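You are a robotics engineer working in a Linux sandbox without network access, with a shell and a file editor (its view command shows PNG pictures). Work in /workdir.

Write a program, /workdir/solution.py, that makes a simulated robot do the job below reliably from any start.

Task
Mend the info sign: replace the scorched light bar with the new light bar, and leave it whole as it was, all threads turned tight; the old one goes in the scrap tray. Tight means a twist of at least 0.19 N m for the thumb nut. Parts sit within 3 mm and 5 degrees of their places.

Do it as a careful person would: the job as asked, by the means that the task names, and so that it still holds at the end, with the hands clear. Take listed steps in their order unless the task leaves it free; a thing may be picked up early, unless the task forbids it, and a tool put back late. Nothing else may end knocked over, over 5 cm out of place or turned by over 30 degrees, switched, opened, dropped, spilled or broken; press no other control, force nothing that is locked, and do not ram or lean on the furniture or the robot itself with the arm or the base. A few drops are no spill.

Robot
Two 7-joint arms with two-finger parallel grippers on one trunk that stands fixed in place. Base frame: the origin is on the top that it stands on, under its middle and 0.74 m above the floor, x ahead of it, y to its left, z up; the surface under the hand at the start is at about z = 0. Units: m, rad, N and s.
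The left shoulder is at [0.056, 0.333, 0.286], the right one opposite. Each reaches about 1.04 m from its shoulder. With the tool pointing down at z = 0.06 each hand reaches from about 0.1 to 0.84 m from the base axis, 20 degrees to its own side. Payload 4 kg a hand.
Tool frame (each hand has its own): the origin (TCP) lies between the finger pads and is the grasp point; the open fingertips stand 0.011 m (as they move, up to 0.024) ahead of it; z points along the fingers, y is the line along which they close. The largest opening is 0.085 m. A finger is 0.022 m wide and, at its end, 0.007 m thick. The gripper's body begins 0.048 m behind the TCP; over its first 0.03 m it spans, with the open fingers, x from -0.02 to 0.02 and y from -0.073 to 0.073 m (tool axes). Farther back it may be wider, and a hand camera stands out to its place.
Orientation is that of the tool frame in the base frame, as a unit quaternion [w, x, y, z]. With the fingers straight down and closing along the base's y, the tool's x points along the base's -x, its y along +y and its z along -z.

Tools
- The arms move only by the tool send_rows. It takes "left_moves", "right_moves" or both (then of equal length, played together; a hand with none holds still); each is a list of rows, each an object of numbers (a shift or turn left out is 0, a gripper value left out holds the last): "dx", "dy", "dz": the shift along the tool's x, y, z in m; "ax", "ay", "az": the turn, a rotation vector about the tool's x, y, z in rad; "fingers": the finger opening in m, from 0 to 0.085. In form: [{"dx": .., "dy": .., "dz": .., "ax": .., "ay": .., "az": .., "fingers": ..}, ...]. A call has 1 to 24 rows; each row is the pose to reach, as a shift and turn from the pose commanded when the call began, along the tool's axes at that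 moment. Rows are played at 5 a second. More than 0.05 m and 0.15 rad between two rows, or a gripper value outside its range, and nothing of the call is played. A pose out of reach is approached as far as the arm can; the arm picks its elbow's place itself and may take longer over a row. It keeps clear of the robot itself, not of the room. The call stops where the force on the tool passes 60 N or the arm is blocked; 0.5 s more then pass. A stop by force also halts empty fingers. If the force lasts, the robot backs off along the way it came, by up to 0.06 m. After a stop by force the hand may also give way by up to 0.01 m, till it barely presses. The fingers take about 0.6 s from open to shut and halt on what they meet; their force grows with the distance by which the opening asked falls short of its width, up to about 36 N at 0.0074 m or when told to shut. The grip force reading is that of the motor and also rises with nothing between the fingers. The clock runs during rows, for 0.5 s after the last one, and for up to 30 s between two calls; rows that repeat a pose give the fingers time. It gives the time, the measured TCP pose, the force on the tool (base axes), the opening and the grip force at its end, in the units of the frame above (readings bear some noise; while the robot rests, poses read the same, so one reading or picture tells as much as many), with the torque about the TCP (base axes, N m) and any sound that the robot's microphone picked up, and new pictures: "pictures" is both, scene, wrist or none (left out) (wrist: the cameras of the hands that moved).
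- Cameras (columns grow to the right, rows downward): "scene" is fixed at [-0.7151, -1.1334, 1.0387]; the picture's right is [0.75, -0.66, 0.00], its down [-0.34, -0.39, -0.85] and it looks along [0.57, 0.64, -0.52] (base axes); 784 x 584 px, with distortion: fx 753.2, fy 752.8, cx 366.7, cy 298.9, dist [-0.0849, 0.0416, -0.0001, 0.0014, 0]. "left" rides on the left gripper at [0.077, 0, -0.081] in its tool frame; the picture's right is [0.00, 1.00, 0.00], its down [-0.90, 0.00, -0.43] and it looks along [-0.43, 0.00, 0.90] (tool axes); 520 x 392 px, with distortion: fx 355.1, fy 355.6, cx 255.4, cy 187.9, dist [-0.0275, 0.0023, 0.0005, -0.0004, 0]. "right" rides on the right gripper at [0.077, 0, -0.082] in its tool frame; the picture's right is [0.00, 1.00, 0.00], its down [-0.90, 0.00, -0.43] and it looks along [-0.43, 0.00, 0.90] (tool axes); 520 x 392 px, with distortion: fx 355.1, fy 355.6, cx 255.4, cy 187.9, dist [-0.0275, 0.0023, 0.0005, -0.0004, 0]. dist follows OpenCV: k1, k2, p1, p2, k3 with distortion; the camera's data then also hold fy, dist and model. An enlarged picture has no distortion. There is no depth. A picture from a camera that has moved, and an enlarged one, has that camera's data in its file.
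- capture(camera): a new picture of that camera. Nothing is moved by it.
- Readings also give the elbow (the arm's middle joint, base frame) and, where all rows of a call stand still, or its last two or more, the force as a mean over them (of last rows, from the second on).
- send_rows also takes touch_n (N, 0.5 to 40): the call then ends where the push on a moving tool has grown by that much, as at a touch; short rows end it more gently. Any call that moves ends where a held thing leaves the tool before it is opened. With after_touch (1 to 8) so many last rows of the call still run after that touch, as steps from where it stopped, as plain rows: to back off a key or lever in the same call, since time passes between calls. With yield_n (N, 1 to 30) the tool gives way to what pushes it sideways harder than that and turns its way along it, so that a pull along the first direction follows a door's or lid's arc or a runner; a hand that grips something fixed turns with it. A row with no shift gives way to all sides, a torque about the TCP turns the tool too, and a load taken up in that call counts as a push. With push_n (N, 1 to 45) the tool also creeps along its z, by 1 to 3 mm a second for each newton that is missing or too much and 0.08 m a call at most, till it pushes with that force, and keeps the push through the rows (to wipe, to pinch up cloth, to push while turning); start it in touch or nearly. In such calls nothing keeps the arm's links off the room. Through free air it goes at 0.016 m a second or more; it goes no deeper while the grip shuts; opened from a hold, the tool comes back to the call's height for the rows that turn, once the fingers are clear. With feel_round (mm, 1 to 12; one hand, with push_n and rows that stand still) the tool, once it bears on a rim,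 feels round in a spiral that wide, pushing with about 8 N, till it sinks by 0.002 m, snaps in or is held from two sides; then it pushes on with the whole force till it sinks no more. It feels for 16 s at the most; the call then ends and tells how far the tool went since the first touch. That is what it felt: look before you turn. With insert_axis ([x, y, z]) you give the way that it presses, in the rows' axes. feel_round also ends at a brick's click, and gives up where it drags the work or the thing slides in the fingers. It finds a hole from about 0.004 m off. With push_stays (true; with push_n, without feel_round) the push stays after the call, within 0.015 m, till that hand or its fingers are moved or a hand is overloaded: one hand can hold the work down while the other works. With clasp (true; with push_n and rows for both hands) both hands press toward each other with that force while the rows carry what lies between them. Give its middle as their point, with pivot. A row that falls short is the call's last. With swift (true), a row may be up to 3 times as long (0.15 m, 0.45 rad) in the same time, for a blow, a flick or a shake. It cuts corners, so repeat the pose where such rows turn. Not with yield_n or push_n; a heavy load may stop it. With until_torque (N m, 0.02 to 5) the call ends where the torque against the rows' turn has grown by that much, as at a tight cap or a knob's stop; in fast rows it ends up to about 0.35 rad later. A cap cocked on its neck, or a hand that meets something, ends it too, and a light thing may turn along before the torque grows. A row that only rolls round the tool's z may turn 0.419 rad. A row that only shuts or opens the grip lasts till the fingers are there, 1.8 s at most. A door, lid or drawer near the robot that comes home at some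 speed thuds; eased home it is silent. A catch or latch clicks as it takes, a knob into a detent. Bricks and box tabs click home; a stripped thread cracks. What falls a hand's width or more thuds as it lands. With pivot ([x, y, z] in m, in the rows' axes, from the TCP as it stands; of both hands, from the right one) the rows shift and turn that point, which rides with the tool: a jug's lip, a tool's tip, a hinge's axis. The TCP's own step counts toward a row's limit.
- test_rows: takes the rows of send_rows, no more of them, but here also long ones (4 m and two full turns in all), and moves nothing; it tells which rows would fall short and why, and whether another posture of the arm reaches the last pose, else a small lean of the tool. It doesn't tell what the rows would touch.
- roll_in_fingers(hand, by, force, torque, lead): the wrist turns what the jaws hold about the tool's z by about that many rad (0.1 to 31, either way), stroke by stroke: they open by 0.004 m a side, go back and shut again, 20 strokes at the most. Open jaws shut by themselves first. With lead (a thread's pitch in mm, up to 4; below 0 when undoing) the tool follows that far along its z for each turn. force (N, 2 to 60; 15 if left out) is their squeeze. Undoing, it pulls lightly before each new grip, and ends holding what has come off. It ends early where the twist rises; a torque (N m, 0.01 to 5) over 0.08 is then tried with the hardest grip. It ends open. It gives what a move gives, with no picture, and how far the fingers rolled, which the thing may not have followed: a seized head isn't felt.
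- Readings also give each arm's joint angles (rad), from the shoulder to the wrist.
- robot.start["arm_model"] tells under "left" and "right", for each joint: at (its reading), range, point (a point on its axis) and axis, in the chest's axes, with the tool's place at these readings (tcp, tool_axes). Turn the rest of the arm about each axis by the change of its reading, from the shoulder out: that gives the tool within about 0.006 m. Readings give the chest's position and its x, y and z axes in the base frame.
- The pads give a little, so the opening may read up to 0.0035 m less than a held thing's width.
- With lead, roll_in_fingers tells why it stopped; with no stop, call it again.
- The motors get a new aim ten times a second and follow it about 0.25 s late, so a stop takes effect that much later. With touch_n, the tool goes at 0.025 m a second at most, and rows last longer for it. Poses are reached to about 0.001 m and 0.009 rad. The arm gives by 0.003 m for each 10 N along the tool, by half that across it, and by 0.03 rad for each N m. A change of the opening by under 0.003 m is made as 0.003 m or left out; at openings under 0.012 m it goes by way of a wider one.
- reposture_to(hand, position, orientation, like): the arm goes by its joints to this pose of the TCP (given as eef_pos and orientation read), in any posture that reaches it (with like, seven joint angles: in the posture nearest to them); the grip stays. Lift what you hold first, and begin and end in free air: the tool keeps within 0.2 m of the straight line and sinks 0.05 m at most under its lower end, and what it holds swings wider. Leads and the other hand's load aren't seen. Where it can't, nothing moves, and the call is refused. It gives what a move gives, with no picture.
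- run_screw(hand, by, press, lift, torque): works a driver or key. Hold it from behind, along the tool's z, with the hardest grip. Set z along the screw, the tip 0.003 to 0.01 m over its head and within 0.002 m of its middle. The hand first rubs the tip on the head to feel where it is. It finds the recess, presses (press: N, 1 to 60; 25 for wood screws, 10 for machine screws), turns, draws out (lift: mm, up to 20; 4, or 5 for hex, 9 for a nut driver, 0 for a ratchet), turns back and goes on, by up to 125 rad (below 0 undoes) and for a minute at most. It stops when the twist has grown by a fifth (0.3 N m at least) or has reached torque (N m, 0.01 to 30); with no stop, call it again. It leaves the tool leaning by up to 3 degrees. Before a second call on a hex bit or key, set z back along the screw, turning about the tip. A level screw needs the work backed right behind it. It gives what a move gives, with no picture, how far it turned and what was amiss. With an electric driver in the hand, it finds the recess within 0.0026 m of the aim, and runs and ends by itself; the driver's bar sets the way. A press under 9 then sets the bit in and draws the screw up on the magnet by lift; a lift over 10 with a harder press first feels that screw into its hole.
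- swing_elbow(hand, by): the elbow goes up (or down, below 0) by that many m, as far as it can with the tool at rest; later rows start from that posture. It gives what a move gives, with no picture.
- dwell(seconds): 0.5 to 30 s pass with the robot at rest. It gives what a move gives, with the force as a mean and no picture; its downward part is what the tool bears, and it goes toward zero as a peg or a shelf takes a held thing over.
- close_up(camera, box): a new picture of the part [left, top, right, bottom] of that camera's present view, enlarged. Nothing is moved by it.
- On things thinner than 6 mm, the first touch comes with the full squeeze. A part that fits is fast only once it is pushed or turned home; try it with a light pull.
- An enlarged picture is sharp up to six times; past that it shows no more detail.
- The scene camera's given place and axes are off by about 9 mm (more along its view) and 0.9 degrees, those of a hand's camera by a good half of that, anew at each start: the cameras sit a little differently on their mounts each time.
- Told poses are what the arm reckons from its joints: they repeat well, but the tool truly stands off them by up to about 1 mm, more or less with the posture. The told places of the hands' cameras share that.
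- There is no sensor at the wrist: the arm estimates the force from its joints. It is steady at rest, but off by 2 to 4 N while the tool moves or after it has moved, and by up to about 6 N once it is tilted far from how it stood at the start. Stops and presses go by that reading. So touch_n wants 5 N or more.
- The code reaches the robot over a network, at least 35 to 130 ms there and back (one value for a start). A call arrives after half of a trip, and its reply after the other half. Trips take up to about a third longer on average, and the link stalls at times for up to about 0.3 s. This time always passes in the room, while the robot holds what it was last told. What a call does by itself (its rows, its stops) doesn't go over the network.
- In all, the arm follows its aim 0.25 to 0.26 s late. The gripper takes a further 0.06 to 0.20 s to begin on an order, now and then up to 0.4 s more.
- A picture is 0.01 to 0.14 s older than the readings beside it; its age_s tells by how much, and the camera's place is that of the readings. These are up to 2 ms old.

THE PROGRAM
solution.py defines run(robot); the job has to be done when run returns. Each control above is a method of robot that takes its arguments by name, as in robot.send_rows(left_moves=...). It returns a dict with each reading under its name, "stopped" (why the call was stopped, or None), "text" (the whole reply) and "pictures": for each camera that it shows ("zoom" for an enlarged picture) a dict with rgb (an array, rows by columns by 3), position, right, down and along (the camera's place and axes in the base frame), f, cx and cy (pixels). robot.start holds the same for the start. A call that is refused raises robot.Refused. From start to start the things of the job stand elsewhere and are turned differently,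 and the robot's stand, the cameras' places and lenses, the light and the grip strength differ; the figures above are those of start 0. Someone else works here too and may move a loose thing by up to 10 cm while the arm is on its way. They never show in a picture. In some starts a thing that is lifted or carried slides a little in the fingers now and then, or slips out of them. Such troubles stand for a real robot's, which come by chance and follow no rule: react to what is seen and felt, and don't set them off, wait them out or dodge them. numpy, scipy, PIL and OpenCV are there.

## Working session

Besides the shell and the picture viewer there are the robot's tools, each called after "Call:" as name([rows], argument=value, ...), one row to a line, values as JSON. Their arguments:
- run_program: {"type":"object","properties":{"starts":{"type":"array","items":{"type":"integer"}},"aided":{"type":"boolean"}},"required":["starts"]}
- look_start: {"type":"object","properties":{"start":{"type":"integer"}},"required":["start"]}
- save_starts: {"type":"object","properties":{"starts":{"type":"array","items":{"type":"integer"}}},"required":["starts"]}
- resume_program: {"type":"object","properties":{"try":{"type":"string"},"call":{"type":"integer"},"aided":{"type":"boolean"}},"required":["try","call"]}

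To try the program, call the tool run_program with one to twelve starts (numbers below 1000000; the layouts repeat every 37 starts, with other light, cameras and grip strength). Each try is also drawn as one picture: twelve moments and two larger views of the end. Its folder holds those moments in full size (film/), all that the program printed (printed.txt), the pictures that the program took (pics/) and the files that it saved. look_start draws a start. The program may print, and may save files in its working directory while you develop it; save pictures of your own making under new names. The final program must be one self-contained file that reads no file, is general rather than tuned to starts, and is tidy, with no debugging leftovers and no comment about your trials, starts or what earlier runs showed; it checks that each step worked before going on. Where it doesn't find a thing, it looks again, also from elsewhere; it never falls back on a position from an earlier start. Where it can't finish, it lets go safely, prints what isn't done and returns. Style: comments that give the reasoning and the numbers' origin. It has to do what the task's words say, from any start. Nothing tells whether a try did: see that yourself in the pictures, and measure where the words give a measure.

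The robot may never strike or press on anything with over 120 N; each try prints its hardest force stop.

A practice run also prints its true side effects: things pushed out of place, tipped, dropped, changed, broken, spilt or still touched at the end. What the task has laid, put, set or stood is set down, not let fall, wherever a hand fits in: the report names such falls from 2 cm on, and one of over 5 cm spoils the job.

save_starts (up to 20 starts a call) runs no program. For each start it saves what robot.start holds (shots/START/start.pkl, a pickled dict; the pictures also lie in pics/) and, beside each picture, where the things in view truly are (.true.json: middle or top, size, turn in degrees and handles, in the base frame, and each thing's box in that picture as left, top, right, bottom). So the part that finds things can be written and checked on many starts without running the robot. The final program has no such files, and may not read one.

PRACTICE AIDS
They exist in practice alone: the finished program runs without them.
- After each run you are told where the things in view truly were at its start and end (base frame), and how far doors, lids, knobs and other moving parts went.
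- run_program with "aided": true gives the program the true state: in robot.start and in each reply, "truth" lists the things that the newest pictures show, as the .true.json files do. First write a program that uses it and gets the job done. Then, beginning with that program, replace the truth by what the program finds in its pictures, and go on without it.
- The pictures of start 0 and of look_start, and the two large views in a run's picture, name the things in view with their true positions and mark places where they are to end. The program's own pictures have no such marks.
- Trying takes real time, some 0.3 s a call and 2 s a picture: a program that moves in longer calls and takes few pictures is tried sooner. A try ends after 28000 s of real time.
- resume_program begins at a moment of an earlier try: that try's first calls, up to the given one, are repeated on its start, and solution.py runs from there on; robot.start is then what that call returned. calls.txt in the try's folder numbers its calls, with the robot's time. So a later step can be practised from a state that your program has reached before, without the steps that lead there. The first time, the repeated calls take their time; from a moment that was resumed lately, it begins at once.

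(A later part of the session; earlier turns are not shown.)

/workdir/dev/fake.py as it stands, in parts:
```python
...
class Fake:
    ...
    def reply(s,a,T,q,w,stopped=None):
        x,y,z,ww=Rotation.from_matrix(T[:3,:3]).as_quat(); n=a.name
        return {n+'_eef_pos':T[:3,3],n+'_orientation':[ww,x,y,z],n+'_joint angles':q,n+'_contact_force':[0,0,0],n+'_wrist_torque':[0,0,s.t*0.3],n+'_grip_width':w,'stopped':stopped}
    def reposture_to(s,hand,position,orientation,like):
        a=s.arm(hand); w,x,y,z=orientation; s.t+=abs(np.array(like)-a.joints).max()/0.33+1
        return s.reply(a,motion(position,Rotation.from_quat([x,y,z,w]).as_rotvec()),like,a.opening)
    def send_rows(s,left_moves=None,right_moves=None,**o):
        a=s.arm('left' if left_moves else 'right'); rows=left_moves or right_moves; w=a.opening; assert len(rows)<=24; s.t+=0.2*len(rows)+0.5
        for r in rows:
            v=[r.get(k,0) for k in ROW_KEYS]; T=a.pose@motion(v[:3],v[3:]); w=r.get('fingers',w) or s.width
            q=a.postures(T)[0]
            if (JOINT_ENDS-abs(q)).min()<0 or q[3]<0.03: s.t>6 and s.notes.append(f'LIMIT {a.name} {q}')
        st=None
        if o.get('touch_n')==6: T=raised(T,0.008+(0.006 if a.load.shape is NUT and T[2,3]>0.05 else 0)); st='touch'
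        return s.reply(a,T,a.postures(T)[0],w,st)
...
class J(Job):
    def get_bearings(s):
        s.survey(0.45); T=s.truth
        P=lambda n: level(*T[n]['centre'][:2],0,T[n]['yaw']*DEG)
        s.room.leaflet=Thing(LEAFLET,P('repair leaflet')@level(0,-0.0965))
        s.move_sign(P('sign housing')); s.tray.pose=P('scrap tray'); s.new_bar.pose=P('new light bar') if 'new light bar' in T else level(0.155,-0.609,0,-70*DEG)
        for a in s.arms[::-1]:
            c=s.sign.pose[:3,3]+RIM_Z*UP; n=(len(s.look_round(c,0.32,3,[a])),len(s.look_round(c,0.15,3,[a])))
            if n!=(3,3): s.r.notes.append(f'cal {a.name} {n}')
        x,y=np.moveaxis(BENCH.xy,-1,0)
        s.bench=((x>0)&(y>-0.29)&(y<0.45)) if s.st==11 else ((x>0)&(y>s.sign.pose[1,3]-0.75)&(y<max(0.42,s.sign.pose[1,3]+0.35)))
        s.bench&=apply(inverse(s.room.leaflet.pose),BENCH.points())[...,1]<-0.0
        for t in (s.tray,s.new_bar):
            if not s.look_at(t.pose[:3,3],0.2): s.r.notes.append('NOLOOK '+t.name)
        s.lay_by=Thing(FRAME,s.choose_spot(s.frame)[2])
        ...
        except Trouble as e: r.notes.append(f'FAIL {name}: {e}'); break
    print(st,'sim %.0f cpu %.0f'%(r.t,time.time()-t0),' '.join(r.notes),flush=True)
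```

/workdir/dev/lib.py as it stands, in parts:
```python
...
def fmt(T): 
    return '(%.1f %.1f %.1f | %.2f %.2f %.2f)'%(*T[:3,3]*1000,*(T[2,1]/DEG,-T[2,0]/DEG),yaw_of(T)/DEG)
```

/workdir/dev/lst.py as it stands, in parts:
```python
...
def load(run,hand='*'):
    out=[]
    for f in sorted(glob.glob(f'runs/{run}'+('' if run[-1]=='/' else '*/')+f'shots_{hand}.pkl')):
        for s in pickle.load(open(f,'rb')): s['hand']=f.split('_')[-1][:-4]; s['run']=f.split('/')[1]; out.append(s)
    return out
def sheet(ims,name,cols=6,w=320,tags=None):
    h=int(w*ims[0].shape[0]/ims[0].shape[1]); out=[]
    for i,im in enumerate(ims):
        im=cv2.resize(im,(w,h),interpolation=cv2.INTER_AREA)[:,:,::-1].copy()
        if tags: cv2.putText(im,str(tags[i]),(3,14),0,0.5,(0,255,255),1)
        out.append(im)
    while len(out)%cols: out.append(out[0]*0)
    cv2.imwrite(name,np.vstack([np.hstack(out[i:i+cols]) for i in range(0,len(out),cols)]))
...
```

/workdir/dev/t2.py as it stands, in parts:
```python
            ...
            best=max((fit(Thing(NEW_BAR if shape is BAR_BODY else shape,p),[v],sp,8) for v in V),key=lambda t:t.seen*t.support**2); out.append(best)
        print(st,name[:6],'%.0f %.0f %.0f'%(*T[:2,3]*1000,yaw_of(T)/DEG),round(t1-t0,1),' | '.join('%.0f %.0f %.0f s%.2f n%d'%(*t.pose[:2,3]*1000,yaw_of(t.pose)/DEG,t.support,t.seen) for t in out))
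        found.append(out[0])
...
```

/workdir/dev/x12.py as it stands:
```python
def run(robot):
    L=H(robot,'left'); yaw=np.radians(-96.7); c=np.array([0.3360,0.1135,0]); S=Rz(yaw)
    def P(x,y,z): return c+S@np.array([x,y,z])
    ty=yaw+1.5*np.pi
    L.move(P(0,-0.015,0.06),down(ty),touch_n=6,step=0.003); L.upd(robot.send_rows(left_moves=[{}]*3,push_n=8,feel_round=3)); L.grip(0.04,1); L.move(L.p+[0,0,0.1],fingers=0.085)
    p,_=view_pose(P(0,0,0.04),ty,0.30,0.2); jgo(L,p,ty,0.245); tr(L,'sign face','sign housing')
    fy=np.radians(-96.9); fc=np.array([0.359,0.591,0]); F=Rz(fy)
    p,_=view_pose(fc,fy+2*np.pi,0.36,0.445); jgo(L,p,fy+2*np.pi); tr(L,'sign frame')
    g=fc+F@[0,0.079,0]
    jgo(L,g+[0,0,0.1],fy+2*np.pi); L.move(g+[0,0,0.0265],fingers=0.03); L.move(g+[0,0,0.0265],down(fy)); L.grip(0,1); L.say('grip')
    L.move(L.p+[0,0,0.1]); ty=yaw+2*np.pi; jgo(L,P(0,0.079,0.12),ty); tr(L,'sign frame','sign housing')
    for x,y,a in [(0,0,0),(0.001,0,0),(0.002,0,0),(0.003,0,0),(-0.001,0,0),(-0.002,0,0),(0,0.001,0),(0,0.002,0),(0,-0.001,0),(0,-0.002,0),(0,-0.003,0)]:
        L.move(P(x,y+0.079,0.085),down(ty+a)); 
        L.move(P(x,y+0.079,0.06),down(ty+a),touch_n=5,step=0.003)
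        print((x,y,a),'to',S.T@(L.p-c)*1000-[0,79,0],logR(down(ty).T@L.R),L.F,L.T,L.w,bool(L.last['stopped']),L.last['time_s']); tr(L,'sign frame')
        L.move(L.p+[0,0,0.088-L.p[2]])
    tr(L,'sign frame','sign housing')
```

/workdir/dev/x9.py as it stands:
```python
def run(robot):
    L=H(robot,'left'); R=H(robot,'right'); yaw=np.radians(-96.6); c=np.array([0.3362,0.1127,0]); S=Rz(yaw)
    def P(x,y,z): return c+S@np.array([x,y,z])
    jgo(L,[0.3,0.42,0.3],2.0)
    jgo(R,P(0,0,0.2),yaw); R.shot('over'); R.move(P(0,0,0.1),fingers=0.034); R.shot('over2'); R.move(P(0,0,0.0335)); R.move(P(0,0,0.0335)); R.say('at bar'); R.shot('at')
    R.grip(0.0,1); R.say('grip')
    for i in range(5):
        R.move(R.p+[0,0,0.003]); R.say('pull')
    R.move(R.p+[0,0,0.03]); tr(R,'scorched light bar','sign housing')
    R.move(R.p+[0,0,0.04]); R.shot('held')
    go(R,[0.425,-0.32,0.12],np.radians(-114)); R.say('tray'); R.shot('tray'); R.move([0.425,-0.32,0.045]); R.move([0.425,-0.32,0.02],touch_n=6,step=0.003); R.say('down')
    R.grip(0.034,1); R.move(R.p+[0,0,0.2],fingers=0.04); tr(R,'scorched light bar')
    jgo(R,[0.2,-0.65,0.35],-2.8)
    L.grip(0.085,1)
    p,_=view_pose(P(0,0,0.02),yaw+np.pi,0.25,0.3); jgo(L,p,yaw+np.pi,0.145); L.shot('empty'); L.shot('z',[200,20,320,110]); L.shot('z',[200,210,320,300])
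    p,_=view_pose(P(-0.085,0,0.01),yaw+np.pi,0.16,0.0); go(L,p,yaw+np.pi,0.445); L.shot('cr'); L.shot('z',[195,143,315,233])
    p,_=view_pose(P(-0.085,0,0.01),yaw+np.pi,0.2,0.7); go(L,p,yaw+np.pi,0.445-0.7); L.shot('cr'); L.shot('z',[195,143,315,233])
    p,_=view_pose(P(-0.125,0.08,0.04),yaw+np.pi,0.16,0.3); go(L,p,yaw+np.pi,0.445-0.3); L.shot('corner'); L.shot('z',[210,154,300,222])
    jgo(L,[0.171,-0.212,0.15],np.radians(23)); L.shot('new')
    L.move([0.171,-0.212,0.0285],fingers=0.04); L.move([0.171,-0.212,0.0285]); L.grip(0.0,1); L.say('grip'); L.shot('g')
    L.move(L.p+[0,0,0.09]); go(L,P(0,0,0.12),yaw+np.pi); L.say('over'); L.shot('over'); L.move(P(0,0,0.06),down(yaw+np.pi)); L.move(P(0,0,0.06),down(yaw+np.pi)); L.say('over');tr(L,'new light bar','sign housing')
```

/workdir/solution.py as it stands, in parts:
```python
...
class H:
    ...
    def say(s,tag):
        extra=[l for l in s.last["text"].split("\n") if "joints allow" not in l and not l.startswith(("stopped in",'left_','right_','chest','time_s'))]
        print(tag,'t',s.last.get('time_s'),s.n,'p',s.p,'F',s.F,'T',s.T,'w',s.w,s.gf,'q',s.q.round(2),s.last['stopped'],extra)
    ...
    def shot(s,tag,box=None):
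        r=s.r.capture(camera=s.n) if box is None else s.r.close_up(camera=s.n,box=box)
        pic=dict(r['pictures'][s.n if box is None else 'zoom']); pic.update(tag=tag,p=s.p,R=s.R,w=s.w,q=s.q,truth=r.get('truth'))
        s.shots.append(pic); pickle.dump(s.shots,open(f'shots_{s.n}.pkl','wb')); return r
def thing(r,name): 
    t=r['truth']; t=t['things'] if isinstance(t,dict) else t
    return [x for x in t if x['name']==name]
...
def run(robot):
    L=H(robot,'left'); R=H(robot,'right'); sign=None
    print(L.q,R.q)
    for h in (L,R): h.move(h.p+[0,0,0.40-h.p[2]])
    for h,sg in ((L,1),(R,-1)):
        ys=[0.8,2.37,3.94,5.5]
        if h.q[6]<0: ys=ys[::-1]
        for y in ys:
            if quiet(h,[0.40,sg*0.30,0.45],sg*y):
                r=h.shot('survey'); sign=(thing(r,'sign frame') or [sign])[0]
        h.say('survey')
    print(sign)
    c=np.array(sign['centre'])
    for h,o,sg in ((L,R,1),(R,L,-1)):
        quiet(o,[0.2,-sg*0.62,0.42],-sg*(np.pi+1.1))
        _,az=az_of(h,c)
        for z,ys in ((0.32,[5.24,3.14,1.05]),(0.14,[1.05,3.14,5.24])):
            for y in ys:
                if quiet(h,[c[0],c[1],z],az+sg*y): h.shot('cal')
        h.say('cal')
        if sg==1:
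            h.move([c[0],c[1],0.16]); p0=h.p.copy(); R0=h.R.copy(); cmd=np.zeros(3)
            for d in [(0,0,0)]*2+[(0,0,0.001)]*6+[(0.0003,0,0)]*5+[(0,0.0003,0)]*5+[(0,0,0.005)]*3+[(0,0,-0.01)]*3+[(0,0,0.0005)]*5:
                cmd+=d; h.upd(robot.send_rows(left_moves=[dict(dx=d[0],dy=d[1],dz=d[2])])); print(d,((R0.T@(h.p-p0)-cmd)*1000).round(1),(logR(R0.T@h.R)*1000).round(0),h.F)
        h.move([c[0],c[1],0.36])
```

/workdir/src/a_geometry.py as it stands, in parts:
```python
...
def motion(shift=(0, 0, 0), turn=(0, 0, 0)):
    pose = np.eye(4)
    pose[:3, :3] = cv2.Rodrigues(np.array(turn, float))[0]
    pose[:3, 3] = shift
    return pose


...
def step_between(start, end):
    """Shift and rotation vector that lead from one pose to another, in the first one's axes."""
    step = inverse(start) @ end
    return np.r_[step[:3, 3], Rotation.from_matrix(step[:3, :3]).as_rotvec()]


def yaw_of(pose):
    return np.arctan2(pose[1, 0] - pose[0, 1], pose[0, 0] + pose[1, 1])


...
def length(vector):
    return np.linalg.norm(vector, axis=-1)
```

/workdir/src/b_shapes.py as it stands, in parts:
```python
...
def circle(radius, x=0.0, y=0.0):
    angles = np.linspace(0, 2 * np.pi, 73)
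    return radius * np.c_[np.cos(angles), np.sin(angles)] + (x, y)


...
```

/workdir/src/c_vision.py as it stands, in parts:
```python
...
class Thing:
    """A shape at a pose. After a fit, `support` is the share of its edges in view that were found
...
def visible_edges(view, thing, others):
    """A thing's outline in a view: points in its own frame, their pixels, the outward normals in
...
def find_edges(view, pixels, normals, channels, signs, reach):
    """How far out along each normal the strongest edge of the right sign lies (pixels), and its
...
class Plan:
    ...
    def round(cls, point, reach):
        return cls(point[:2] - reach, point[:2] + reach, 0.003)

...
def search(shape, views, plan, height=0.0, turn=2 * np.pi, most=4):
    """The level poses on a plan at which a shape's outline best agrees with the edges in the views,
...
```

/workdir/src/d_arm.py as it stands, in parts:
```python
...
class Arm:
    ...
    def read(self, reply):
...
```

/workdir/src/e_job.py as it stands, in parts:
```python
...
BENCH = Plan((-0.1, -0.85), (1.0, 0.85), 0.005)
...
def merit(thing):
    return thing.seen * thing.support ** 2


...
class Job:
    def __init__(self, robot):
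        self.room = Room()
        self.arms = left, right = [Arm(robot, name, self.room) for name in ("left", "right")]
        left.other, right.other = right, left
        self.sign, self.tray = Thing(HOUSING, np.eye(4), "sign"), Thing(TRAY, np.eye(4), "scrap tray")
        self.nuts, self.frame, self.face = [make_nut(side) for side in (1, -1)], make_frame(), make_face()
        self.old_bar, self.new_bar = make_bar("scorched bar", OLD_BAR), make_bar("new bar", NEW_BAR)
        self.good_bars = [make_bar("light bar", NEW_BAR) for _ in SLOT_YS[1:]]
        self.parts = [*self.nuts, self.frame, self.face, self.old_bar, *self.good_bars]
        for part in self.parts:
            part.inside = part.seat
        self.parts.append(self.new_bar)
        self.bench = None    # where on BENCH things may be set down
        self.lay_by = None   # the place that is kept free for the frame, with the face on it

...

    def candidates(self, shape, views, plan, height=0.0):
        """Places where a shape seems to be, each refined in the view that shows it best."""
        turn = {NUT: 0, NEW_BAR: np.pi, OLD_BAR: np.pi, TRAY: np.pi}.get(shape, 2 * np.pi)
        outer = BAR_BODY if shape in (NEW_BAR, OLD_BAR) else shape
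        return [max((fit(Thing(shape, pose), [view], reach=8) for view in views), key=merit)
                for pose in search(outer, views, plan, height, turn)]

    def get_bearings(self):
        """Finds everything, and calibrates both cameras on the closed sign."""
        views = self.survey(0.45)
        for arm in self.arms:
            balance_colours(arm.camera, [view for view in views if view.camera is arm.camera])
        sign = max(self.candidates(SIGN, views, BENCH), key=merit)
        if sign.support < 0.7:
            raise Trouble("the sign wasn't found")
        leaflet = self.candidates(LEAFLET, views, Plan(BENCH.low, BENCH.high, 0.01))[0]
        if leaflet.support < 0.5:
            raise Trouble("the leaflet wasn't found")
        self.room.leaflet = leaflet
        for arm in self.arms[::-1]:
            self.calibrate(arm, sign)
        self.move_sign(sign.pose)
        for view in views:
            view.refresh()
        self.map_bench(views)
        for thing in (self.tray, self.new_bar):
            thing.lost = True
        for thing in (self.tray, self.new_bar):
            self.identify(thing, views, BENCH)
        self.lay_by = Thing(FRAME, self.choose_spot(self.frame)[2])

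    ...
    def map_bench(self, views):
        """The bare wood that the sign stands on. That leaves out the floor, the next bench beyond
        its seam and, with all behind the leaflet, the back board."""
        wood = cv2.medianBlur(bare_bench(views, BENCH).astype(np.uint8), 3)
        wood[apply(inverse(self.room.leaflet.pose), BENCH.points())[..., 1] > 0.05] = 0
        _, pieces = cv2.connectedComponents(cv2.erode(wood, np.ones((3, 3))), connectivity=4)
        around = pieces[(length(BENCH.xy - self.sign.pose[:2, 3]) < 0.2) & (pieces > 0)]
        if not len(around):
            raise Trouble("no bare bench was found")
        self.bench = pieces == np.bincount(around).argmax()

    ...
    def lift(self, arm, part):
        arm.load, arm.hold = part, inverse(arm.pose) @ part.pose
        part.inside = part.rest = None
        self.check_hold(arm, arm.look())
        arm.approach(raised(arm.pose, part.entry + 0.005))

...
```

```bash
cd /workdir; sed -i 's/BENCH.points())\[..., 1\] > 0.05\] = 0/BENCH.points())[..., 1] > 0.09] = 0/' src/e_job.py
sed -i 's/(y>s.sign.pose\[1,3\]-0.75)&(y<max(0.42,s.sign.pose\[1,3\]+0.35))/(y>s.sign.pose[1,3]-0.78)\&(y<max(0.42,s.sign.pose[1,3]+0.41))/; s/BENCH.points())\[...,1\]<-0.0/BENCH.points())[...,1]<0.09/' dev/fake.py
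python dev/fake.py 2 8 16 27; ls runs/023_start0/pics | head -5; df -h /workdir | tail -1; du -sh runs
cat > dev/hooks.py <<'E'


# ================================================================ development hooks
import pickle as _pk, os as _os, time as _time, traceback as _tb
np.set_printoptions(precision=2, suppress=True, linewidth=200)
_log = open('log.txt', 'w', buffering=1); _rec = open('rec.pkl', 'wb'); _S = dict(n=0, t=0, truth=[], k=0, job=None)
def _say(*a): print('%4d %6.1f' % (_S['n'], _S['t']), *a, file=_log)
def _fmt(T):
    if T[2, 2] < 0: T = T @ np.diag([-1., 1, -1, 1])
    return '(%.1f %.1f %.1f | %.2f %.2f %.2f)' % (*T[:3, 3] * 1000, T[2, 1] / DEG, -T[2, 0] / DEG, yaw_of(T) / DEG)
class _Proxy:
    def __init__(s, r): s.r = r; s.start = r.start; s.Refused = r.Refused
    def __getattr__(s, name):
        def call(**k):
            try: r = getattr(s.r, name)(**k)
            except s.r.Refused as e: _S['n'] += 1; _say('REFUSED', name, e, k); raise
            _S['n'] += 1; _S['t'] = r.get('time_s', _S['t'])
            if r.get('truth'): t = r['truth']; _S['truth'] = t['things'] if isinstance(t, dict) else t
            if name in ('capture', 'close_up'): return r
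            h = k.get('hand') or ('left' if 'left_moves' in k else 'right'); rows = k.get(h + '_moves')
            w, x, y, z = r[h + '_orientation']; T = motion(r[h + '_eef_pos'], Rotation.from_quat([x, y, z, w]).as_rotvec())
            extra = [l for l in r['text'].split('\n') if l and 'joints allow' not in l and not l.startswith(('stopped in', 'left_', 'right_', 'chest', 'time_s', 'truth'))]
            _say('   ', h[0].upper(), name[:4], '' if not rows else '%dx%s' % (len(rows), {a: round(b, 4) for a, b in rows[-1].items() if abs(b) > 5e-5 or a == 'fingers'}),
                 {a: b for a, b in k.items() if a not in ('left_moves', 'right_moves', 'hand', 'position', 'orientation', 'like')} or '', '->', _fmt(T), 'F', np.array(r[h + '_contact_force']), 'Tz', r[h + '_wrist_torque'][2], 'w', r[h + '_grip_width'],
                 'q', np.array(r[h + '_joint angles']), ('STOP ' + r['stopped'][:110]) if r['stopped'] else '', ('TEXT %s' % extra) if extra else '')
            return r
        return call
def _draw(view, things, others):
    im = cv2.resize(np.clip(view.rgb * view.camera.gain * 255, 0, 255).astype(np.uint8), None, fx=1.5, fy=1.5, interpolation=cv2.INTER_CUBIC)
    for t in things:
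        P, px, n, ch, sg = visible_edges(view, t, others)
        if len(P):
            d, st = find_edges(view, px, n, ch, sg, 2)
            for p, dd, ss in zip(px, d, st):
                cv2.circle(im, tuple(np.round(((p + .5) * 1.5 - .5) * 16).astype(int).tolist()), 16, (0, 255, 0) if ss > FAINT and abs(dd) < 1.2 else (255, 0, 0), -1, cv2.LINE_AA, 4)
    return im[:, :, ::-1]
_look = Arm.look
def _look2(s):
    v = _look(s); v.n = _S['n']; _S['last'] = v
    _pk.dump(('view', v.n, s.name, dict(told=v.told, focal=v.focal, centre=v.centre, dist=v.dist, tool=v.tool, opening=v.opening, truth=_S['truth'])), _rec); _rec.flush()
    return v
Arm.look = _look2
_NAMES = {'sign': 'sign housing', 'frame': 'sign frame', 'face': 'sign face', 'new bar': 'new light bar', 'scorched bar': 'scorched light bar'}
def _true(name, pose):
    c = [t for t in _S['truth'] if t['name'] == _NAMES.get(name, name) and 'centre' in t]
    if not c: return ''
    t = min(c, key=lambda t: length(t['centre'] - pose[:3, 3])); return 'TRUE %s z%s y%s t%s' % (np.round(np.array(t['centre'][:2]) * 1000), round(t['foot_top_z'][0] * 1000), t['yaw'], t['tilt'])
_fit = fit; _fits = []
def fit(thing, views, spread=LYING, reach=12, others=(), calibrate=False):
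    start = thing.pose; _fit(thing, views, spread, reach, others, calibrate); _fits.append((thing, start, views, spread, others))
    if calibrate: _say('calibrate', len(views), _fmt(thing.pose), 's%.2f n%d' % (thing.support, thing.seen), 'mount', step_between(np.eye(4), views[0].camera.mount) * ([1000] * 3 + [1 / DEG] * 3), _true('sign', thing.pose))
    return thing
_os.makedirs('ov', exist_ok=True)
def _report(tag, name):
    if not _fits: return
    t, start, views, spread, others = max(_fits, key=lambda f: merit(f[0])); k = len(_fits); _fits.clear(); v = views[-1]
    _say(tag, name, _fmt(t.pose), 'd', step_between(start, t.pose) * ([1000] * 3 + [1 / DEG] * 3), 's%.2f n%d' % (t.support, t.seen), 'fits', k, _true(name, t.pose))
    cv2.imwrite('ov/%04d_%s_%s.jpg' % (v.n, tag, name.replace(' ', '')), _draw(v, [t], others), [cv2.IMWRITE_JPEG_QUALITY, 80])
    _pk.dump(('fit', tag, name, dict(edges=t.shape.edges.astype('f4'), boxes=t.shape.boxes, start=start, pose=t.pose, views=[w.n for w in views], spread=spread, support=t.support, seen=t.seen, mount=v.camera.mount, gain=v.camera.gain, others=[(o.shape.boxes, o.pose) for o in others])), _rec); _rec.flush()
def _wrap(name, namer=None):
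    f = getattr(Job, name)
    def g(s, *a, **k):
        if namer: _fits.clear()
        else: _say('==', name, *[getattr(x, 'name', '') for x in a])
        try: r = f(s, *a, **k)
        except Trouble as e:
            if not getattr(e, 'said', 0): e.said = 1; _say('TROUBLE', e)
            raise
        finally:
            if namer: _report(name, namer(*a))
        if not namer and r is not None:
            _say('  ', name, '=', *[getattr(x, 'name', None) or (_fmt(x) if np.shape(x) == (4, 4) else np.round(x, 4) if np.isscalar(x) else '') for x in (r if isinstance(r, (tuple, list)) else [r])])
        return r
    setattr(Job, name, g)
_wrap('measure', lambda t, *a: t.name); _wrap('check_hold', lambda a, *v: a.load.name if a.load else '')
for _n in 'get_bearings calibrate identify find tell_bars_apart choose close_in lift lower let_go put_down park_load take_out scrap fit_in plan_strokes is_loose unscrew start_thread twist_borne screw_on withdraw right_up'.split():
    if hasattr(Job, _n): _wrap(_n)
_cand = Job.candidates
def _cand2(s, *a, **k):
    r = _cand(s, *a, **k); _say('candidates', *['%s s%.2f n%d' % (_fmt(t.pose), t.support, t.seen) for t in r]); return r
Job.candidates = _cand2
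def _state(job):
    things = {n: (t.pose, t.rest, t.lost, getattr(t, 'inside', None), getattr(t, 'seat', None)) for n, t in enumerate([job.sign, job.tray, *job.parts])}
    return dict(things=things, leaflet=job.room.leaflet and job.room.leaflet.pose, lay_by=job.lay_by and job.lay_by.pose, bench=None if job.bench is None else np.packbits(job.bench),
                arms=[(a.camera.mount, a.camera.gain, a.pose, a.joints, a.opening) for a in job.arms])
_carry = Job.carry_out
def _carry2(s, step):
    _S['job'] = s; _S['k'] += 1
    if _S['k'] <= _RESUME.get('k', 0) - 1: return True
    if _S['k'] > _RESUME.get('until', 99): return True
    if _S['k'] == _RESUME.get('k'):
        st = _RESUME['state']; s.room.leaflet = Thing(LEAFLET, st['leaflet']); s.lay_by = Thing(FRAME, st['lay_by']); s.bench = np.unpackbits(st['bench'])[:BENCH.xy[..., 0].size].reshape(BENCH.xy.shape[:2]) > 0
        for n, t in enumerate([s.sign, s.tray, *s.parts]): t.pose, t.rest, t.lost, t.inside, t.seat = st['things'][n]
        for a, x in zip(s.arms, st['arms']): a.camera.mount, a.camera.gain, a.pose, a.joints, a.opening = x
    _say('#### step', _S['k'], 'cpu %.0f' % _time.process_time()); _pk.dump(_state(s), open('state_%d.pkl' % _S['k'], 'wb'))
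    r = _carry(s, step)
    if _S['k'] == 1 and s.bench is not None: cv2.imwrite('bench.png', s.bench.T[::-1, ::-1].astype(np.uint8) * 255)
    return r
Job.carry_out = _carry2
_run = run
def run(robot):
    p = _Proxy(robot); _S['n'] = _RESUME.get('call', 0)
    if _RESUME.get('k'):
        p.start = {h + k: v for h in ('left', 'right') for k, v in {'_orientation': [0, 0, 1, 0], '_eef_pos': [0, 0, 0], '_joint angles': [0] * 7, '_contact_force': [0] * 3, '_wrist_torque': [0] * 3, '_grip_width': 0.085}.items()}
    try: _run(p)
    except Exception: _say('CRASH', _tb.format_exc()); print(_tb.format_exc()[-1200:])
    _say('END cpu %.0f' % _time.process_time())
E
cat > dev/build.py <<'E'
"build.py final | dev [until] | resume RUN STEP [until]"
import sys,glob,pickle,base64,zlib,re
src=''.join(open(f).read() for f in sorted(glob.glob('/workdir/src/*.py')))
mode=sys.argv[1]; R={}
if mode=='dev' and len(sys.argv)>2: R['until']=int(sys.argv[2])
if mode=='resume':
    run,k=sys.argv[2],int(sys.argv[3]); call=int(re.search(r'^ *(\d+) .*#### step %d '%k,open(f'/workdir/runs/{run}/log.txt').read(),re.M)[1])
    R=dict(k=k,call=call,state=pickle.load(open(f'/workdir/runs/{run}/state_{k}.pkl','rb'))); print('resume',run,'call',call)
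    if len(sys.argv)>4: R['until']=int(sys.argv[4])
if mode!='final':
    src+="\nimport pickle,base64,zlib\n_RESUME=pickle.loads(zlib.decompress(base64.b64decode(%r)))\n"%base64.b64encode(zlib.compress(pickle.dumps(R)))+open('/workdir/dev/hooks.py').read()
open('/workdir/solution.py','w').write(src); compile(src,'solution.py','exec'); print(len(src.split('\n')),'lines')
E
python dev/build.py dev 2
```

```text
2 sim 746 cpu 5 c2.5 thumb:L via1 thumb:R c2.5 frame:L via1 c0.1 face:R via1 c0.6 scorc:R(t12) c0.2 new:L(t0) c0.1 face:R via1 c0.8 frame:L via1 c0.2 thumb:L c0.3 thumb:R
8 sim 721 cpu 4 c2.6 via1 thumb:L thumb:L c2.6 frame:R c0.6 face:R via1 c0.5 scorc:R(t12) c0.5 new:R(t12) c0.6 face:R c0.9 frame:R c0.2 via1 thumb:L c0.3 thumb:L
16 sim 694 cpu 4 cal right (2, 3) c2.1 thumb:L thumb:L c2.1 frame:L c0.1 face:L c1.0 scorc:R(t0) c1.0 new:L(t0) c0.1 face:L c0.9 frame:L c0.2 thumb:L c0.3 thumb:L
27 sim 683 cpu 6 c2.7 thumb:L thumb:L c2.7 frame:L c0.6 face:L c1.0 scorc:R(t0) c1.8 c1.3 new:L(t12) c0.6 face:L c0.9 frame:L c0.2 thumb:L c0.6 thumb:L
000_left.json
000_left.png
000_right.json
000_right.png
000_scene.json
/dev/vda        252G  1.9G   80G   3% /
354M	runs
1520 lines
```

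```bash
cd /workdir; python dev/build.py dev; wc -l src/*
```

```text
1520 lines
   65 src/a_geometry.py
  128 src/b_shapes.py
  274 src/c_vision.py
  272 src/d_arm.py
  670 src/e_job.py
 1409 total
```

Call:
run_program(starts=[3,0], aided=true)

```text
start 3: the program ran to its end; ended at 263 s after 84 calls; force stops 0; side effects: is nut1 is still touched; picture: runs/024_start3/film.png
truly, at the start (base frame, m): sign housing middle [0.337, 0.112, 0.027], turned -97.0 degrees; new light bar middle [0.171, -0.212, 0.008], turned -157.0 degrees; sign face middle [0.337, 0.112, 0.047], turned -97.0 degrees; sign frame middle [0.337, 0.112, 0.047], turned -97.0 degrees; thumb nut middle [0.353, 0.257, 0.053], turned -97.0 degrees; thumb nut middle [0.32, -0.032, 0.053], turned -97.0 degrees; scrap top [0.425, -0.32, 0.004], turned -114.0 degrees; scrap tray middle [0.425, -0.32, 0.014], turned -114.0 degrees; repair leaflet middle [0.713, 0.101, 0.133], turned -85.0 degrees
truly, at the end (base frame, m): sign housing middle [0.337, 0.113, 0.027], turned -97.0 degrees; new light bar middle [0.171, -0.212, 0.008], turned -157.0 degrees; sign face middle [0.337, 0.113, 0.047], turned -97.0 degrees; sign frame middle [0.337, 0.113, 0.047], turned -97.0 degrees; thumb nut middle [0.353, 0.257, 0.053], turned -97.0 degrees; thumb nut middle [0.321, -0.031, 0.062], turned 40.0 degrees; scrap top [0.425, -0.32, 0.004], turned -114.0 degrees; scrap tray middle [0.425, -0.32, 0.014], turned -114.0 degrees; repair leaflet middle [0.713, 0.101, 0.133], turned -85.0 degrees
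 and self.is_loose(arm):
                                             ~~~~~~~~~~~~~^^^^^
  File "solution.py", line 1484, in g
    _say('  ', name, '=', *[getattr(x, 'name', None) or (_fmt(x) if np.shape(x) == (4, 4) else np.round(x, 4) if np.isscalar(x) else '') for x in (r if isinstance(r, (tuple, list)) else [r])])
                                                                                               ~~~~~~~~^^^^^^
    return _wrapfunc(a, 'round', decimals=decimals, out=out)
    return _wrapit(obj, method, *args, **kwds)
    result = getattr(arr, method)(*args, **kwds)
numpy._core._exceptions._UFuncOutputCastingError: Cannot cast ufunc 'multiply' output from dtype('float64') to dtype('bool') with casting rule 'same_kind'

start 0: the program ran to its end; ended at 1136 s after 455 calls; force stops 0; side effects: none; picture: runs/024_start0/film.png
truly, at the start (base frame, m): sign housing middle [0.325, 0.187, 0.027], turned -32.0 degrees; new light bar middle [0.279, -0.077, 0.008], turned -74.0 degrees; sign face middle [0.325, 0.187, 0.047], turned -32.0 degrees; sign frame middle [0.325, 0.187, 0.047], turned -32.0 degrees; thumb nut middle [0.202, 0.265, 0.053], turned -32.0 degrees; thumb nut middle [0.447, 0.109, 0.053], turned -32.0 degrees; scrap top [0.348, -0.393, 0.004], turned 7.0 degrees; repair leaflet middle [0.66, -0.216, 0.133], turned -104.0 degrees; scrap tray middle [0.348, -0.393, 0.014], turned 7.0 degrees
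truly, at the end (base frame, m): sign housing middle [0.325, 0.187, 0.027], turned -32.0 degrees; new light bar middle [0.279, -0.077, 0.008], turned -74.0 degrees; sign face middle [0.325, 0.187, 0.047], turned -32.0 degrees; sign frame middle [0.325, 0.187, 0.047], turned -32.0 degrees; thumb nut middle [0.202, 0.265, 0.053], turned -32.0 degrees; thumb nut middle [0.447, 0.109, 0.053], turned -32.0 degrees; scrap top [0.348, -0.393, 0.004], turned 7.0 degrees; scrap tray middle [0.348, -0.393, 0.014], turned 7.0 degrees; repair leaflet middle [0.66, -0.216, 0.133], turned -104.0 degrees
Trying again: the thumb nut isn't where it was.
Trying again: the thumb nut wasn't found.
Trying again: the thumb nut wasn't found.
Trying again: the thumb nut wasn't found.
Trying again: the thumb nut wasn't found.
Trying again: the thumb nut wasn't found.
Trying again: the thumb nut wasn't found.
Trying again: the thumb nut wasn't found.
Trying again: the thumb nut wasn't found.
Trying again: the thumb nut wasn't found.
Trying again: the thumb nut wasn't found.
Trying again: the thumb nut wasn't found.
Not done: take off a thumb nut; take off a thumb nut; take off the frame; take out the face; find the scorched bar; put the scorched bar in the tray; fit the new bar; fit the face; fit the frame; screw a thumb nut tight; screw a thumb nut tight; clear the hands.
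```

```bash
cd /workdir; cut -c1-260 runs/024_start3/log.txt | grep -v ' repo ' | head -90; grep -v ' repo \| send ' runs/024_start0/log.txt | cut -c1-250| head -40
```

```text
   0    0.0 #### step 1 cpu 0
   0    0.0 == get_bearings
   1    1.3     R send 1x{'dz': -0.0316}  -> (429.0 -164.9 333.2 | -0.11 -0.00 0.00) F [ 0.5  0.1 -0.4] Tz -0.03 w 0.0851 q [-0.16  0.32 -0.8   1.49  0.23  1.43  2.49]  
   3    5.2     L send 1x{'dz': -0.0058}  -> (485.9 243.2 333.6 | 0.00 -0.11 0.00) F [-0.1 -1.  -1.5] Tz -0.13 w 0.0851 q [-0.33  0.4  -0.8   1.4   0.28  1.46  2.68]  
  20   48.2 candidates (340.1 114.7 -0.3 | 0.01 0.12 -96.07) s0.97 n562 (101.3 585.1 -0.0 | 0.02 0.03 -0.42) s0.24 n138 (659.7 197.9 0.0 | 0.01 -0.01 -84.22) s0.25 n140 (687.2 593.2 -0.1 | -0.00 0.02 1.63) s0.23 n133
  20   48.2 candidates (622.4 96.3 0.0 | -0.00 -0.03 -84.22) s0.93 n63 (258.6 695.5 -0.0 | -0.00 -0.00 -179.52) s0.46 n41 (401.4 338.3 0.0 | -0.00 -0.00 0.37) s0.30 n32 (214.6 222.8 0.1 | -0.01 0.00 173.93) s0.40 n35
  20   48.2 == calibrate right 
  35   97.6 calibrate 3 (337.5 112.2 -0.2 | -0.01 -0.03 -96.88) s0.93 n1619 mount [ 1.21 -2.72 -1.84 -0.42 -0.16 -0.3 ] TRUE [337. 112.] z0 y-97.0 t0
  35   97.6 calibrate 6 (337.6 112.3 0.1 | 0.01 -0.02 -96.52) s0.95 n3016 mount [ 0.37 -2.47 -2.24 -0.41 -0.05 -0.58] TRUE [337. 112.] z0 y-97.0 t0
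  35   97.6 == calibrate left 
  50  144.6 calibrate 3 (337.9 113.3 0.1 | 0.02 0.02 -96.04) s0.96 n1668 mount [-1.65 -0.33  0.42 -0.13 -0.06 -0.08] TRUE [337. 112.] z0 y-97.0 t0
  50  144.6 calibrate 6 (337.9 113.1 -0.1 | 0.01 -0.02 -96.30) s0.97 n3000 mount [-1.15 -0.02  0.42 -0.07 -0.13  0.18] TRUE [337. 112.] z0 y-97.0 t0
  50  144.6 == identify scrap tray  
  50  144.6 candidates (425.2 -322.7 -0.4 | -0.02 0.00 65.93) s0.92 n93 (379.5 -423.2 -0.1 | -0.01 0.01 65.10) s0.60 n36 (473.3 -219.2 -0.1 | 0.00 -0.01 65.10) s0.67 n38 (800.7 575.5 -0.0 | 0.00 0.00 90.15) s0.34 n42
  53  154.3 == identify new bar  
  53  154.3 candidates (170.6 -211.5 0.1 | 0.01 0.01 23.21) s0.96 n156 (920.7 579.1 -0.0 | -0.00 -0.00 90.08) s0.35 n57 (482.3 -359.7 -0.0 | -0.00 -0.00 65.93) s0.35 n55 (363.3 -301.5 0.0 | -0.00 0.00 66.07) s0.28 n46
  56  165.5 == choose frame  
  56  165.5    choose = 1.8284 left (-45.0 78.5 26.5 | 0.00 -0.00 0.00) (380.0 530.0 0.0 | 0.00 -0.00 0.00)
  56  165.5 #### step 2 cpu 10
  56  165.5 == unscrew thumb nut
  56  165.5 == plan_strokes thumb nut
  56  165.5    plan_strokes = left 0.157 4.157
  56  165.5 == close_in left thumb nut 
  59  177.9 measure sign (337.1 113.1 -0.2 | -0.01 0.07 -96.29) d [ 0.08 -0.82 -0.16 -0.01  0.07  0.01] s0.99 n253 fits 1 TRUE [337. 112.] z0 y-97.0 t0
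  59  177.9 measure thumb nut (322.0 -30.8 44.5 | 0.01 0.00 -96.29) d [-0.36  0.71 -0.11  0.01  0.   -0.  ] s0.75 n39 fits 1 TRUE [320. -32.] z45 y-97.0 t0
  60  179.0     L send 2x{'dx': 0.0002, 'dz': 0.0656, 'ax': 0.0019, 'ay': -0.0039, 'az': 0.0009}  -> (321.9 -31.3 112.6 | -0.03 -0.34 8.95) F [ 0.1 -0.7 -0.4] Tz -0.03 w 0.0851 q [ 0.92  0.56 -0.03  1.8   0.03  0.79  2.01]  
  61  179.0 measure thumb nut (320.9 -31.0 44.7 | -0.00 0.00 -96.29) d [ 0.32 -1.07  0.06 -0.    0.   -0.  ] s0.83 n48 fits 1 TRUE [320. -32.] z45 y-97.0 t0
  62  180.3     L send 1x{'fingers': 0.037}  -> (321.7 -31.1 112.8 | -0.15 -0.45 8.95) F [ 0.4 -0.8 -0.4] Tz -0.05 w 0.0367 q [ 0.92  0.56 -0.03  1.8   0.03  0.78  2.01]  
  63  182.2     L send 1x{'dx': 0.0011, 'dy': 0.0003, 'dz': 0.0346, 'ax': -0.003, 'ay': 0.0079, 'az': -0.0011} {'touch_n': 8} -> (320.9 -30.1 77.6 | 0.26 0.32 8.95) F [ 0.5 -1.5 -0.7] Tz -0.13 w 0.0367 q [ 0.91  0.62 -0.04  1.82  0.03  0.7   2.01]  
  64  183.3     L send 1x{'fingers': 0.0}  -> (321.1 -31.7 78.4 | 0.26 0.32 8.95) F [ 1.  -2.9 -1.3] Tz -0.11 w 0.0241 q [ 0.91  0.62 -0.04  1.82  0.03  0.71  2.01]  
  65  187.2     L send 10x{'az': -4.0, 'dz': -0.0006}  -> (320.5 -31.6 79.3 | 0.13 -0.47 -121.69) F [-2.1 -0.8  0.5] Tz 0.09 w 0.0241 q [ 1.66  0.96  1.25  1.86 -1.03  1.15 -1.04]  
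  66  191.9     L send 13x{'az': 4.0, 'fingers': 0.0}  -> (321.0 -31.6 79.4 | 0.03 0.34 9.06) F [-1.3 -3.6 -0.9] Tz -0.08 w 0.0248 q [ 0.31  0.93 -1.08  1.79  0.95  1.04  1.22]  
  67  195.2     L send 10x{'az': -4.0, 'dz': -0.0006}  -> (320.4 -31.5 80.3 | 0.19 -0.37 -121.69) F [-2.3 -0.8  0.4] Tz -0.02 w 0.0248 q [ 1.62  0.87  1.12  1.86 -0.93  1.04 -1.12]  
  68  200.1     L send 13x{'az': 4.0, 'fingers': 0.0}  -> (320.8 -31.6 79.9 | 0.24 0.10 8.83) F [ 0.7 -2.8 -1. ] Tz -0.09 w 0.0248 q [ 0.32  0.91 -1.05  1.8   0.93  1.03  1.24]  
  69  203.5     L send 10x{'az': -4.0, 'dz': -0.0006}  -> (320.4 -31.4 80.6 | 0.23 -0.52 -121.43) F [-3.  -0.9 -2.7] Tz -0.01 w 0.0248 q [ 1.61  0.85  1.09  1.86 -0.91  1.03 -1.14]  
  70  208.6     L send 13x{'az': 4.0, 'fingers': 0.0}  -> (320.7 -31.3 79.5 | -0.22 0.13 8.95) F [ 0.4 -0.7 -1.8] Tz -0.08 w 0.0245 q [ 0.3   0.94 -1.11  1.8   0.98  1.06  1.19]  
  71  212.1     L send 10x{'az': -4.0, 'dz': -0.0006}  -> (320.4 -31.4 80.0 | -0.01 -0.26 -121.69) F [-3.9 -1.5 -1.7] Tz -0.11 w 0.0245 q [ 1.62  0.87  1.11  1.85 -0.92  1.04 -1.13]  
  72  217.2     L send 13x{'az': 4.0, 'fingers': 0.0}  -> (321.1 -31.7 80.9 | 0.24 0.10 8.83) F [-1.2 -0.3 -2. ] Tz -0.19 w 0.0248 q [ 0.28  0.98 -1.16  1.79  1.01  1.11  1.17]  
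  73  220.5     L send 10x{'az': -4.0, 'dz': -0.0006}  -> (320.2 -31.7 81.5 | 0.20 -0.11 -121.85) F [-1.8  0.3 -2.7] Tz 0.05 w 0.0248 q [ 1.61  0.85  1.09  1.85 -0.9   1.02 -1.15]  
  74  225.3     L send 13x{'az': 4.0, 'fingers': 0.0}  -> (320.7 -31.6 81.6 | 0.03 0.34 8.95) F [ 1.2 -2.3 -3.3] Tz -0.07 w 0.0248 q [ 0.3   0.95 -1.11  1.79  0.97  1.07  1.2 ]  
  75  228.7     L send 10x{'az': -4.0, 'dz': -0.0006}  -> (320.2 -31.3 82.2 | 0.13 -0.47 -121.43) F [-2.3 -1.4 -3.4] Tz 0.0 w 0.0248 q [ 1.62  0.87  1.11  1.85 -0.92  1.04 -1.13]  
  76  233.4     L send 13x{'az': 4.0, 'fingers': 0.0}  -> (320.3 -31.3 82.2 | -0.21 0.25 8.83) F [-2.1 -2.3 -0.4] Tz -0.05 w 0.0245 q [ 0.28  0.96 -1.14  1.8   0.99  1.09  1.19]  
  77  236.9     L send 10x{'az': -4.0, 'dz': -0.0006}  -> (320.3 -31.3 83.0 | 0.03 -0.41 -121.33) F [-3.1  0.8  0.1] Tz -0.02 w 0.0245 q [ 1.63  0.88  1.14  1.85 -0.93  1.06 -1.12]  
  78  242.5     L send 13x{'az': 4.0, 'fingers': 0.0}  -> (320.7 -31.4 82.4 | -0.11 0.12 9.06) F [ 0.2  0.4 -2.1] Tz -0.06 w 0.0248 q [ 0.3   0.93 -1.09  1.8   0.95  1.05  1.21]  
  79  246.0     L send 10x{'az': -4.0, 'dz': -0.0006}  -> (320.0 -31.6 83.3 | -0.02 -0.51 -121.59) F [-3.3 -1.5 -1.8] Tz 0.12 w 0.0248 q [ 1.62  0.88  1.14  1.85 -0.93  1.06 -1.12]  
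  80  250.9     L send 13x{'az': 4.0, 'fingers': 0.0}  -> (320.9 -31.2 83.1 | -0.22 0.13 8.95) F [ 0.6 -2.6 -2.3] Tz 0.04 w 0.0248 q [ 0.31  0.91 -1.07  1.8   0.94  1.03  1.23]  
  81  254.3     L send 10x{'az': -4.0, 'dz': -0.0006}  -> (319.9 -31.7 84.0 | -0.02 -0.51 -121.33) F [-3.5 -1.1 -1.9] Tz -0.19 w 0.0248 q [ 1.61  0.86  1.11  1.85 -0.91  1.04 -1.15]  
  82  259.1     L send 13x{'az': 4.0, 'fingers': 0.0}  -> (321.2 -31.4 84.1 | 0.02 0.23 9.06) F [ 1.6 -3.5 -2.2] Tz -0.01 w 0.0245 q [ 0.28  0.96 -1.15  1.79  0.99  1.1   1.18]  
  83  262.4     L send 10x{'az': -4.0, 'dz': -0.0006}  -> (320.2 -32.0 84.9 | -0.06 -0.10 -121.43) F [-1.  -2.4 -1.2] Tz 0.06 w 0.0245 q [ 1.61  0.86  1.1   1.85 -0.9   1.04 -1.16]  
  83  262.4 == is_loose left
  84  263.4     L send 2x{'dz': -0.0025}  -> (320.7 -31.3 87.0 | -0.06 -0.10 -121.69) F [-0.9 -3.5 -1. ] Tz 0.07 w 0.0245 q [ 1.61  0.85  1.11  1.85 -0.89  1.04 -1.15]  
  84  263.4 CRASH Traceback (most recent call last):
  File "solution.py", line 1517, in run
    try: _run(p)
         ~~~~^^^
  File "solution.py", line 1405, in run
    if not job.carry_out(step):
           ~~~~~~~~~~~~~^^^^^^
  File "solution.py", line 1508, in _carry2
    r = _carry(s, step)
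  File "solution.py", line 1376, in carry_out
    step()
    ~~~~^^
  File "solution.py", line 1477, in g
    try: r = f(s, *a, **k)
             ~^^^^^^^^^^^^
  File "solution.py", line 1293, in unscrew
    if turned > 2 * np.pi * THREAD_TURNS and self.is_loose(arm):
                                             ~~~~~~~~~~~~~^^^^^
  File "solution.py", line 1484, in g
    _say('  ', name, '=', *[getattr(x, 'name', None) or (_fmt(x) if np.shape(x) == (4, 4) else np.round(x, 4) if np.isscalar(x) else '') for x in (r if isinstance(r, (tuple, list)) else [r])])
                                                                                               ~~~~~~~~^^^^^^
    return _wrapfunc(a, 'round', decimals=decimals, out=out)
    return _wrapit(obj, method, *args, **kwds)
    result = getattr(arr, method)(*args, **kwds)
numpy._core._exceptions._UFuncOutputCastingError: Cannot cast ufunc 'multiply' output from dtype('float64') to dtype('bool') with casting rule 'same_kind'

  84  263.4 END cpu 11
   0    0.0 #### step 1 cpu 0
   0    0.0 == get_bearings
  21   55.2 candidates (323.7 193.5 -3.1 | 0.23 -0.04 -33.16) s0.95 n547 (267.9 495.5 -0.0 | -0.00 0.00 -0.65) s0.25 n146 (779.0 485.4 -0.1 | 0.01 0.00 -0.35) s0.24 n123 (678.6 644.1 -0.0 | -0.01 0.02 178.83) s0.34 n191
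  21   55.2 candidates (571.9 -192.2 -0.1 | -0.01 -0.04 -104.13) s0.90 n65 (388.6 590.7 -0.0 | -0.00 0.00 179.06) s0.42 n46 (179.4 596.7 -0.0 | 0.01 0.01 179.33) s0.44 n47 (151.2 130.6 0.0 | 0.00 0.00 -124.56) s0.93 n26
  21   55.2 == calibrate right 
  35  108.8 calibrate 2 (325.6 188.3 -3.0 | 0.16 -0.03 -32.20) s0.98 n1139 mount [ 0.63 -3.93  0.9  -0.07 -0.19 -0.12] TRUE [325. 187.] z0 y-32.0 t0
  35  108.8 calibrate 5 (325.3 188.1 -0.1 | 0.01 -0.04 -32.50) s0.98 n2478 mount [ 1.72 -2.91 -1.63 -0.08 -0.33  0.16] TRUE [325. 187.] z0 y-32.0 t0
  35  108.8 == calibrate left 
  50  157.4 calibrate 3 (323.8 188.5 -0.2 | 0.05 0.05 -33.06) s0.95 n1653 mount [ 2.41  2.06 -1.87 -0.36  0.05 -0.09] TRUE [325. 187.] z0 y-32.0 t0
  50  157.4 calibrate 6 (323.7 188.4 -0.0 | 0.05 0.07 -32.53) s0.97 n3051 mount [ 0.79  2.56 -2.29 -0.3   0.29 -0.57] TRUE [325. 187.] z0 y-32.0 t0
  50  157.4 == identify scrap tray  
  50  157.4 candidates (350.9 -391.6 -0.6 | 0.01 -0.02 7.09) s0.88 n88 (239.7 -403.1 -0.1 | 0.00 0.00 5.15) s0.28 n35 (445.4 -378.6 -0.2 | 0.00 -0.00 7.92) s0.40 n39 (829.5 -614.3 -0.0 | 0.00 -0.00 153.60) s0.39 n45
  53  166.7 == identify new bar  
  53  166.7 candidates (279.4 -76.3 0.1 | -0.01 -0.01 106.42) s0.96 n157 (897.6 635.0 -0.0 | -0.00 -0.00 35.19) s0.36 n59 (364.8 -463.2 -0.0 | -0.00 0.00 7.09) s0.28 n45 (325.6 -329.7 0.0 | 0.00 0.00 7.24) s0.28 n45
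  55  171.2 == choose frame  
  55  171.2    choose = 1.5933 left (45.0 -78.5 26.5 | 0.00 -0.00 180.00) (560.0 370.0 0.0 | 0.00 -0.00 -30.00)
  55  171.2 #### step 2 cpu 10
  55  171.2 == unscrew thumb nut
  55  171.2 == plan_strokes thumb nut
  55  171.2    plan_strokes = left 0.5827 4.5827
  55  171.2 == close_in left thumb nut 
  59  187.1 measure sign (323.9 188.0 0.7 | -0.06 0.06 -32.51) d [ 0.38 -0.3   0.66 -0.06  0.06  0.02] s0.94 n228 fits 1 TRUE [325. 187.] z0 y-32.0 t0
  59  187.1 TROUBLE the thumb nut isn't where it was
  59  187.1 measure thumb nut (445.7 109.7 45.5 | 0.00 -0.00 -32.51) d [-0.32 -0.59 -0.01  0.   -0.    0.  ] s0.58 n30 fits 1 TRUE [447. 109.] z45 y-32.0 t0
  59  187.1 == find thumb nut
  63  197.4 == identify thumb nut  
  63  197.4 candidates (470.2 110.8 -0.0 | -0.00 -0.00 0.37) s0.96 n50 (313.2 162.7 0.0 | -0.00 -0.00 -2.55) s0.35 n18 (424.5 129.0 0.0 | 0.00 -0.00 0.74) s0.52 n27 (322.6 168.6 -0.0 | 0.00 -0.00 -0.08) s0.38 n20
  71  206.7 TROUBLE the thumb nut wasn't found
  88  256.4 == identify thumb nut  
  88  256.4 candidates (246.4 -450.5 -0.0 | -0.00 0.00 -1.36) s0.46 n24 (233.3 -365.2 -0.0 | 0.00 -0.00 0.05) s0.40 n21 (462.0 -424.6 -0.0 | 0.00 -0.00 -0.00) s0.42 n22 (703.6 -75.5 0.0 | -0.00 -0.00 -1.19) s0.25 n13
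  94  266.7 TROUBLE the thumb nut wasn't found
  94  266.7 == find thumb nut
  99  284.3 == identify thumb nut  
  99  284.3 candidates (315.9 162.3 0.0 | -0.00 -0.00 -2.47) s0.35 n18 (473.3 110.7 -0.0 | -0.00 -0.00 -0.31) s1.00 n52 (423.6 128.0 0.0 | 0.00 -0.00 0.05) s0.48 n25 (327.0 174.1 -0.0 | 0.00 -0.00 0.33) s0.27 n14
 105  292.5 TROUBLE the thumb nut wasn't found
 122  340.1 == identify thumb nut  
 122  340.1 candidates (244.7 -449.8 -0.0 | -0.00 0.00 -0.05) s0.44 n23 (233.2 -365.3 -0.0 | 0.00 -0.00 0.43) s0.37 n19 (462.2 -424.1 -0.0 | 0.00 -0.00 -0.10) s0.42 n22 (680.9 -93.5 -0.0 | -0.00 0.00 1.53) s0.29 n11
 128  350.9 TROUBLE the thumb nut wasn't found
 128  350.9 == find thumb nut
 133  366.8 == identify thumb nut  
```

```bash
cd /workdir; sed -i 's/np.round(x, 4) if np.isscalar(x) else/round(float(x), 4) if np.isscalar(x) else/' dev/hooks.py
cat > dev/ov.py <<'E'
"ov.py cols width glob..."
import sys,glob,cv2; sys.path.insert(0,'/workdir/dev'); from lst import sheet
F=[f for g in sys.argv[3:] for f in sorted(glob.glob('/workdir/runs/'+g))]
sheet([cv2.imread(f)[:,:,::-1] for f in F],'/workdir/dev/m.jpg',int(sys.argv[1]),int(sys.argv[2]),[f.split('/')[3].replace('start','')+' '+f.split('/')[-1][:-4] for f in F]); print(len(F))
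E
python dev/ov.py 3 640 '024*/ov/*.jpg'
```

```text
5
```

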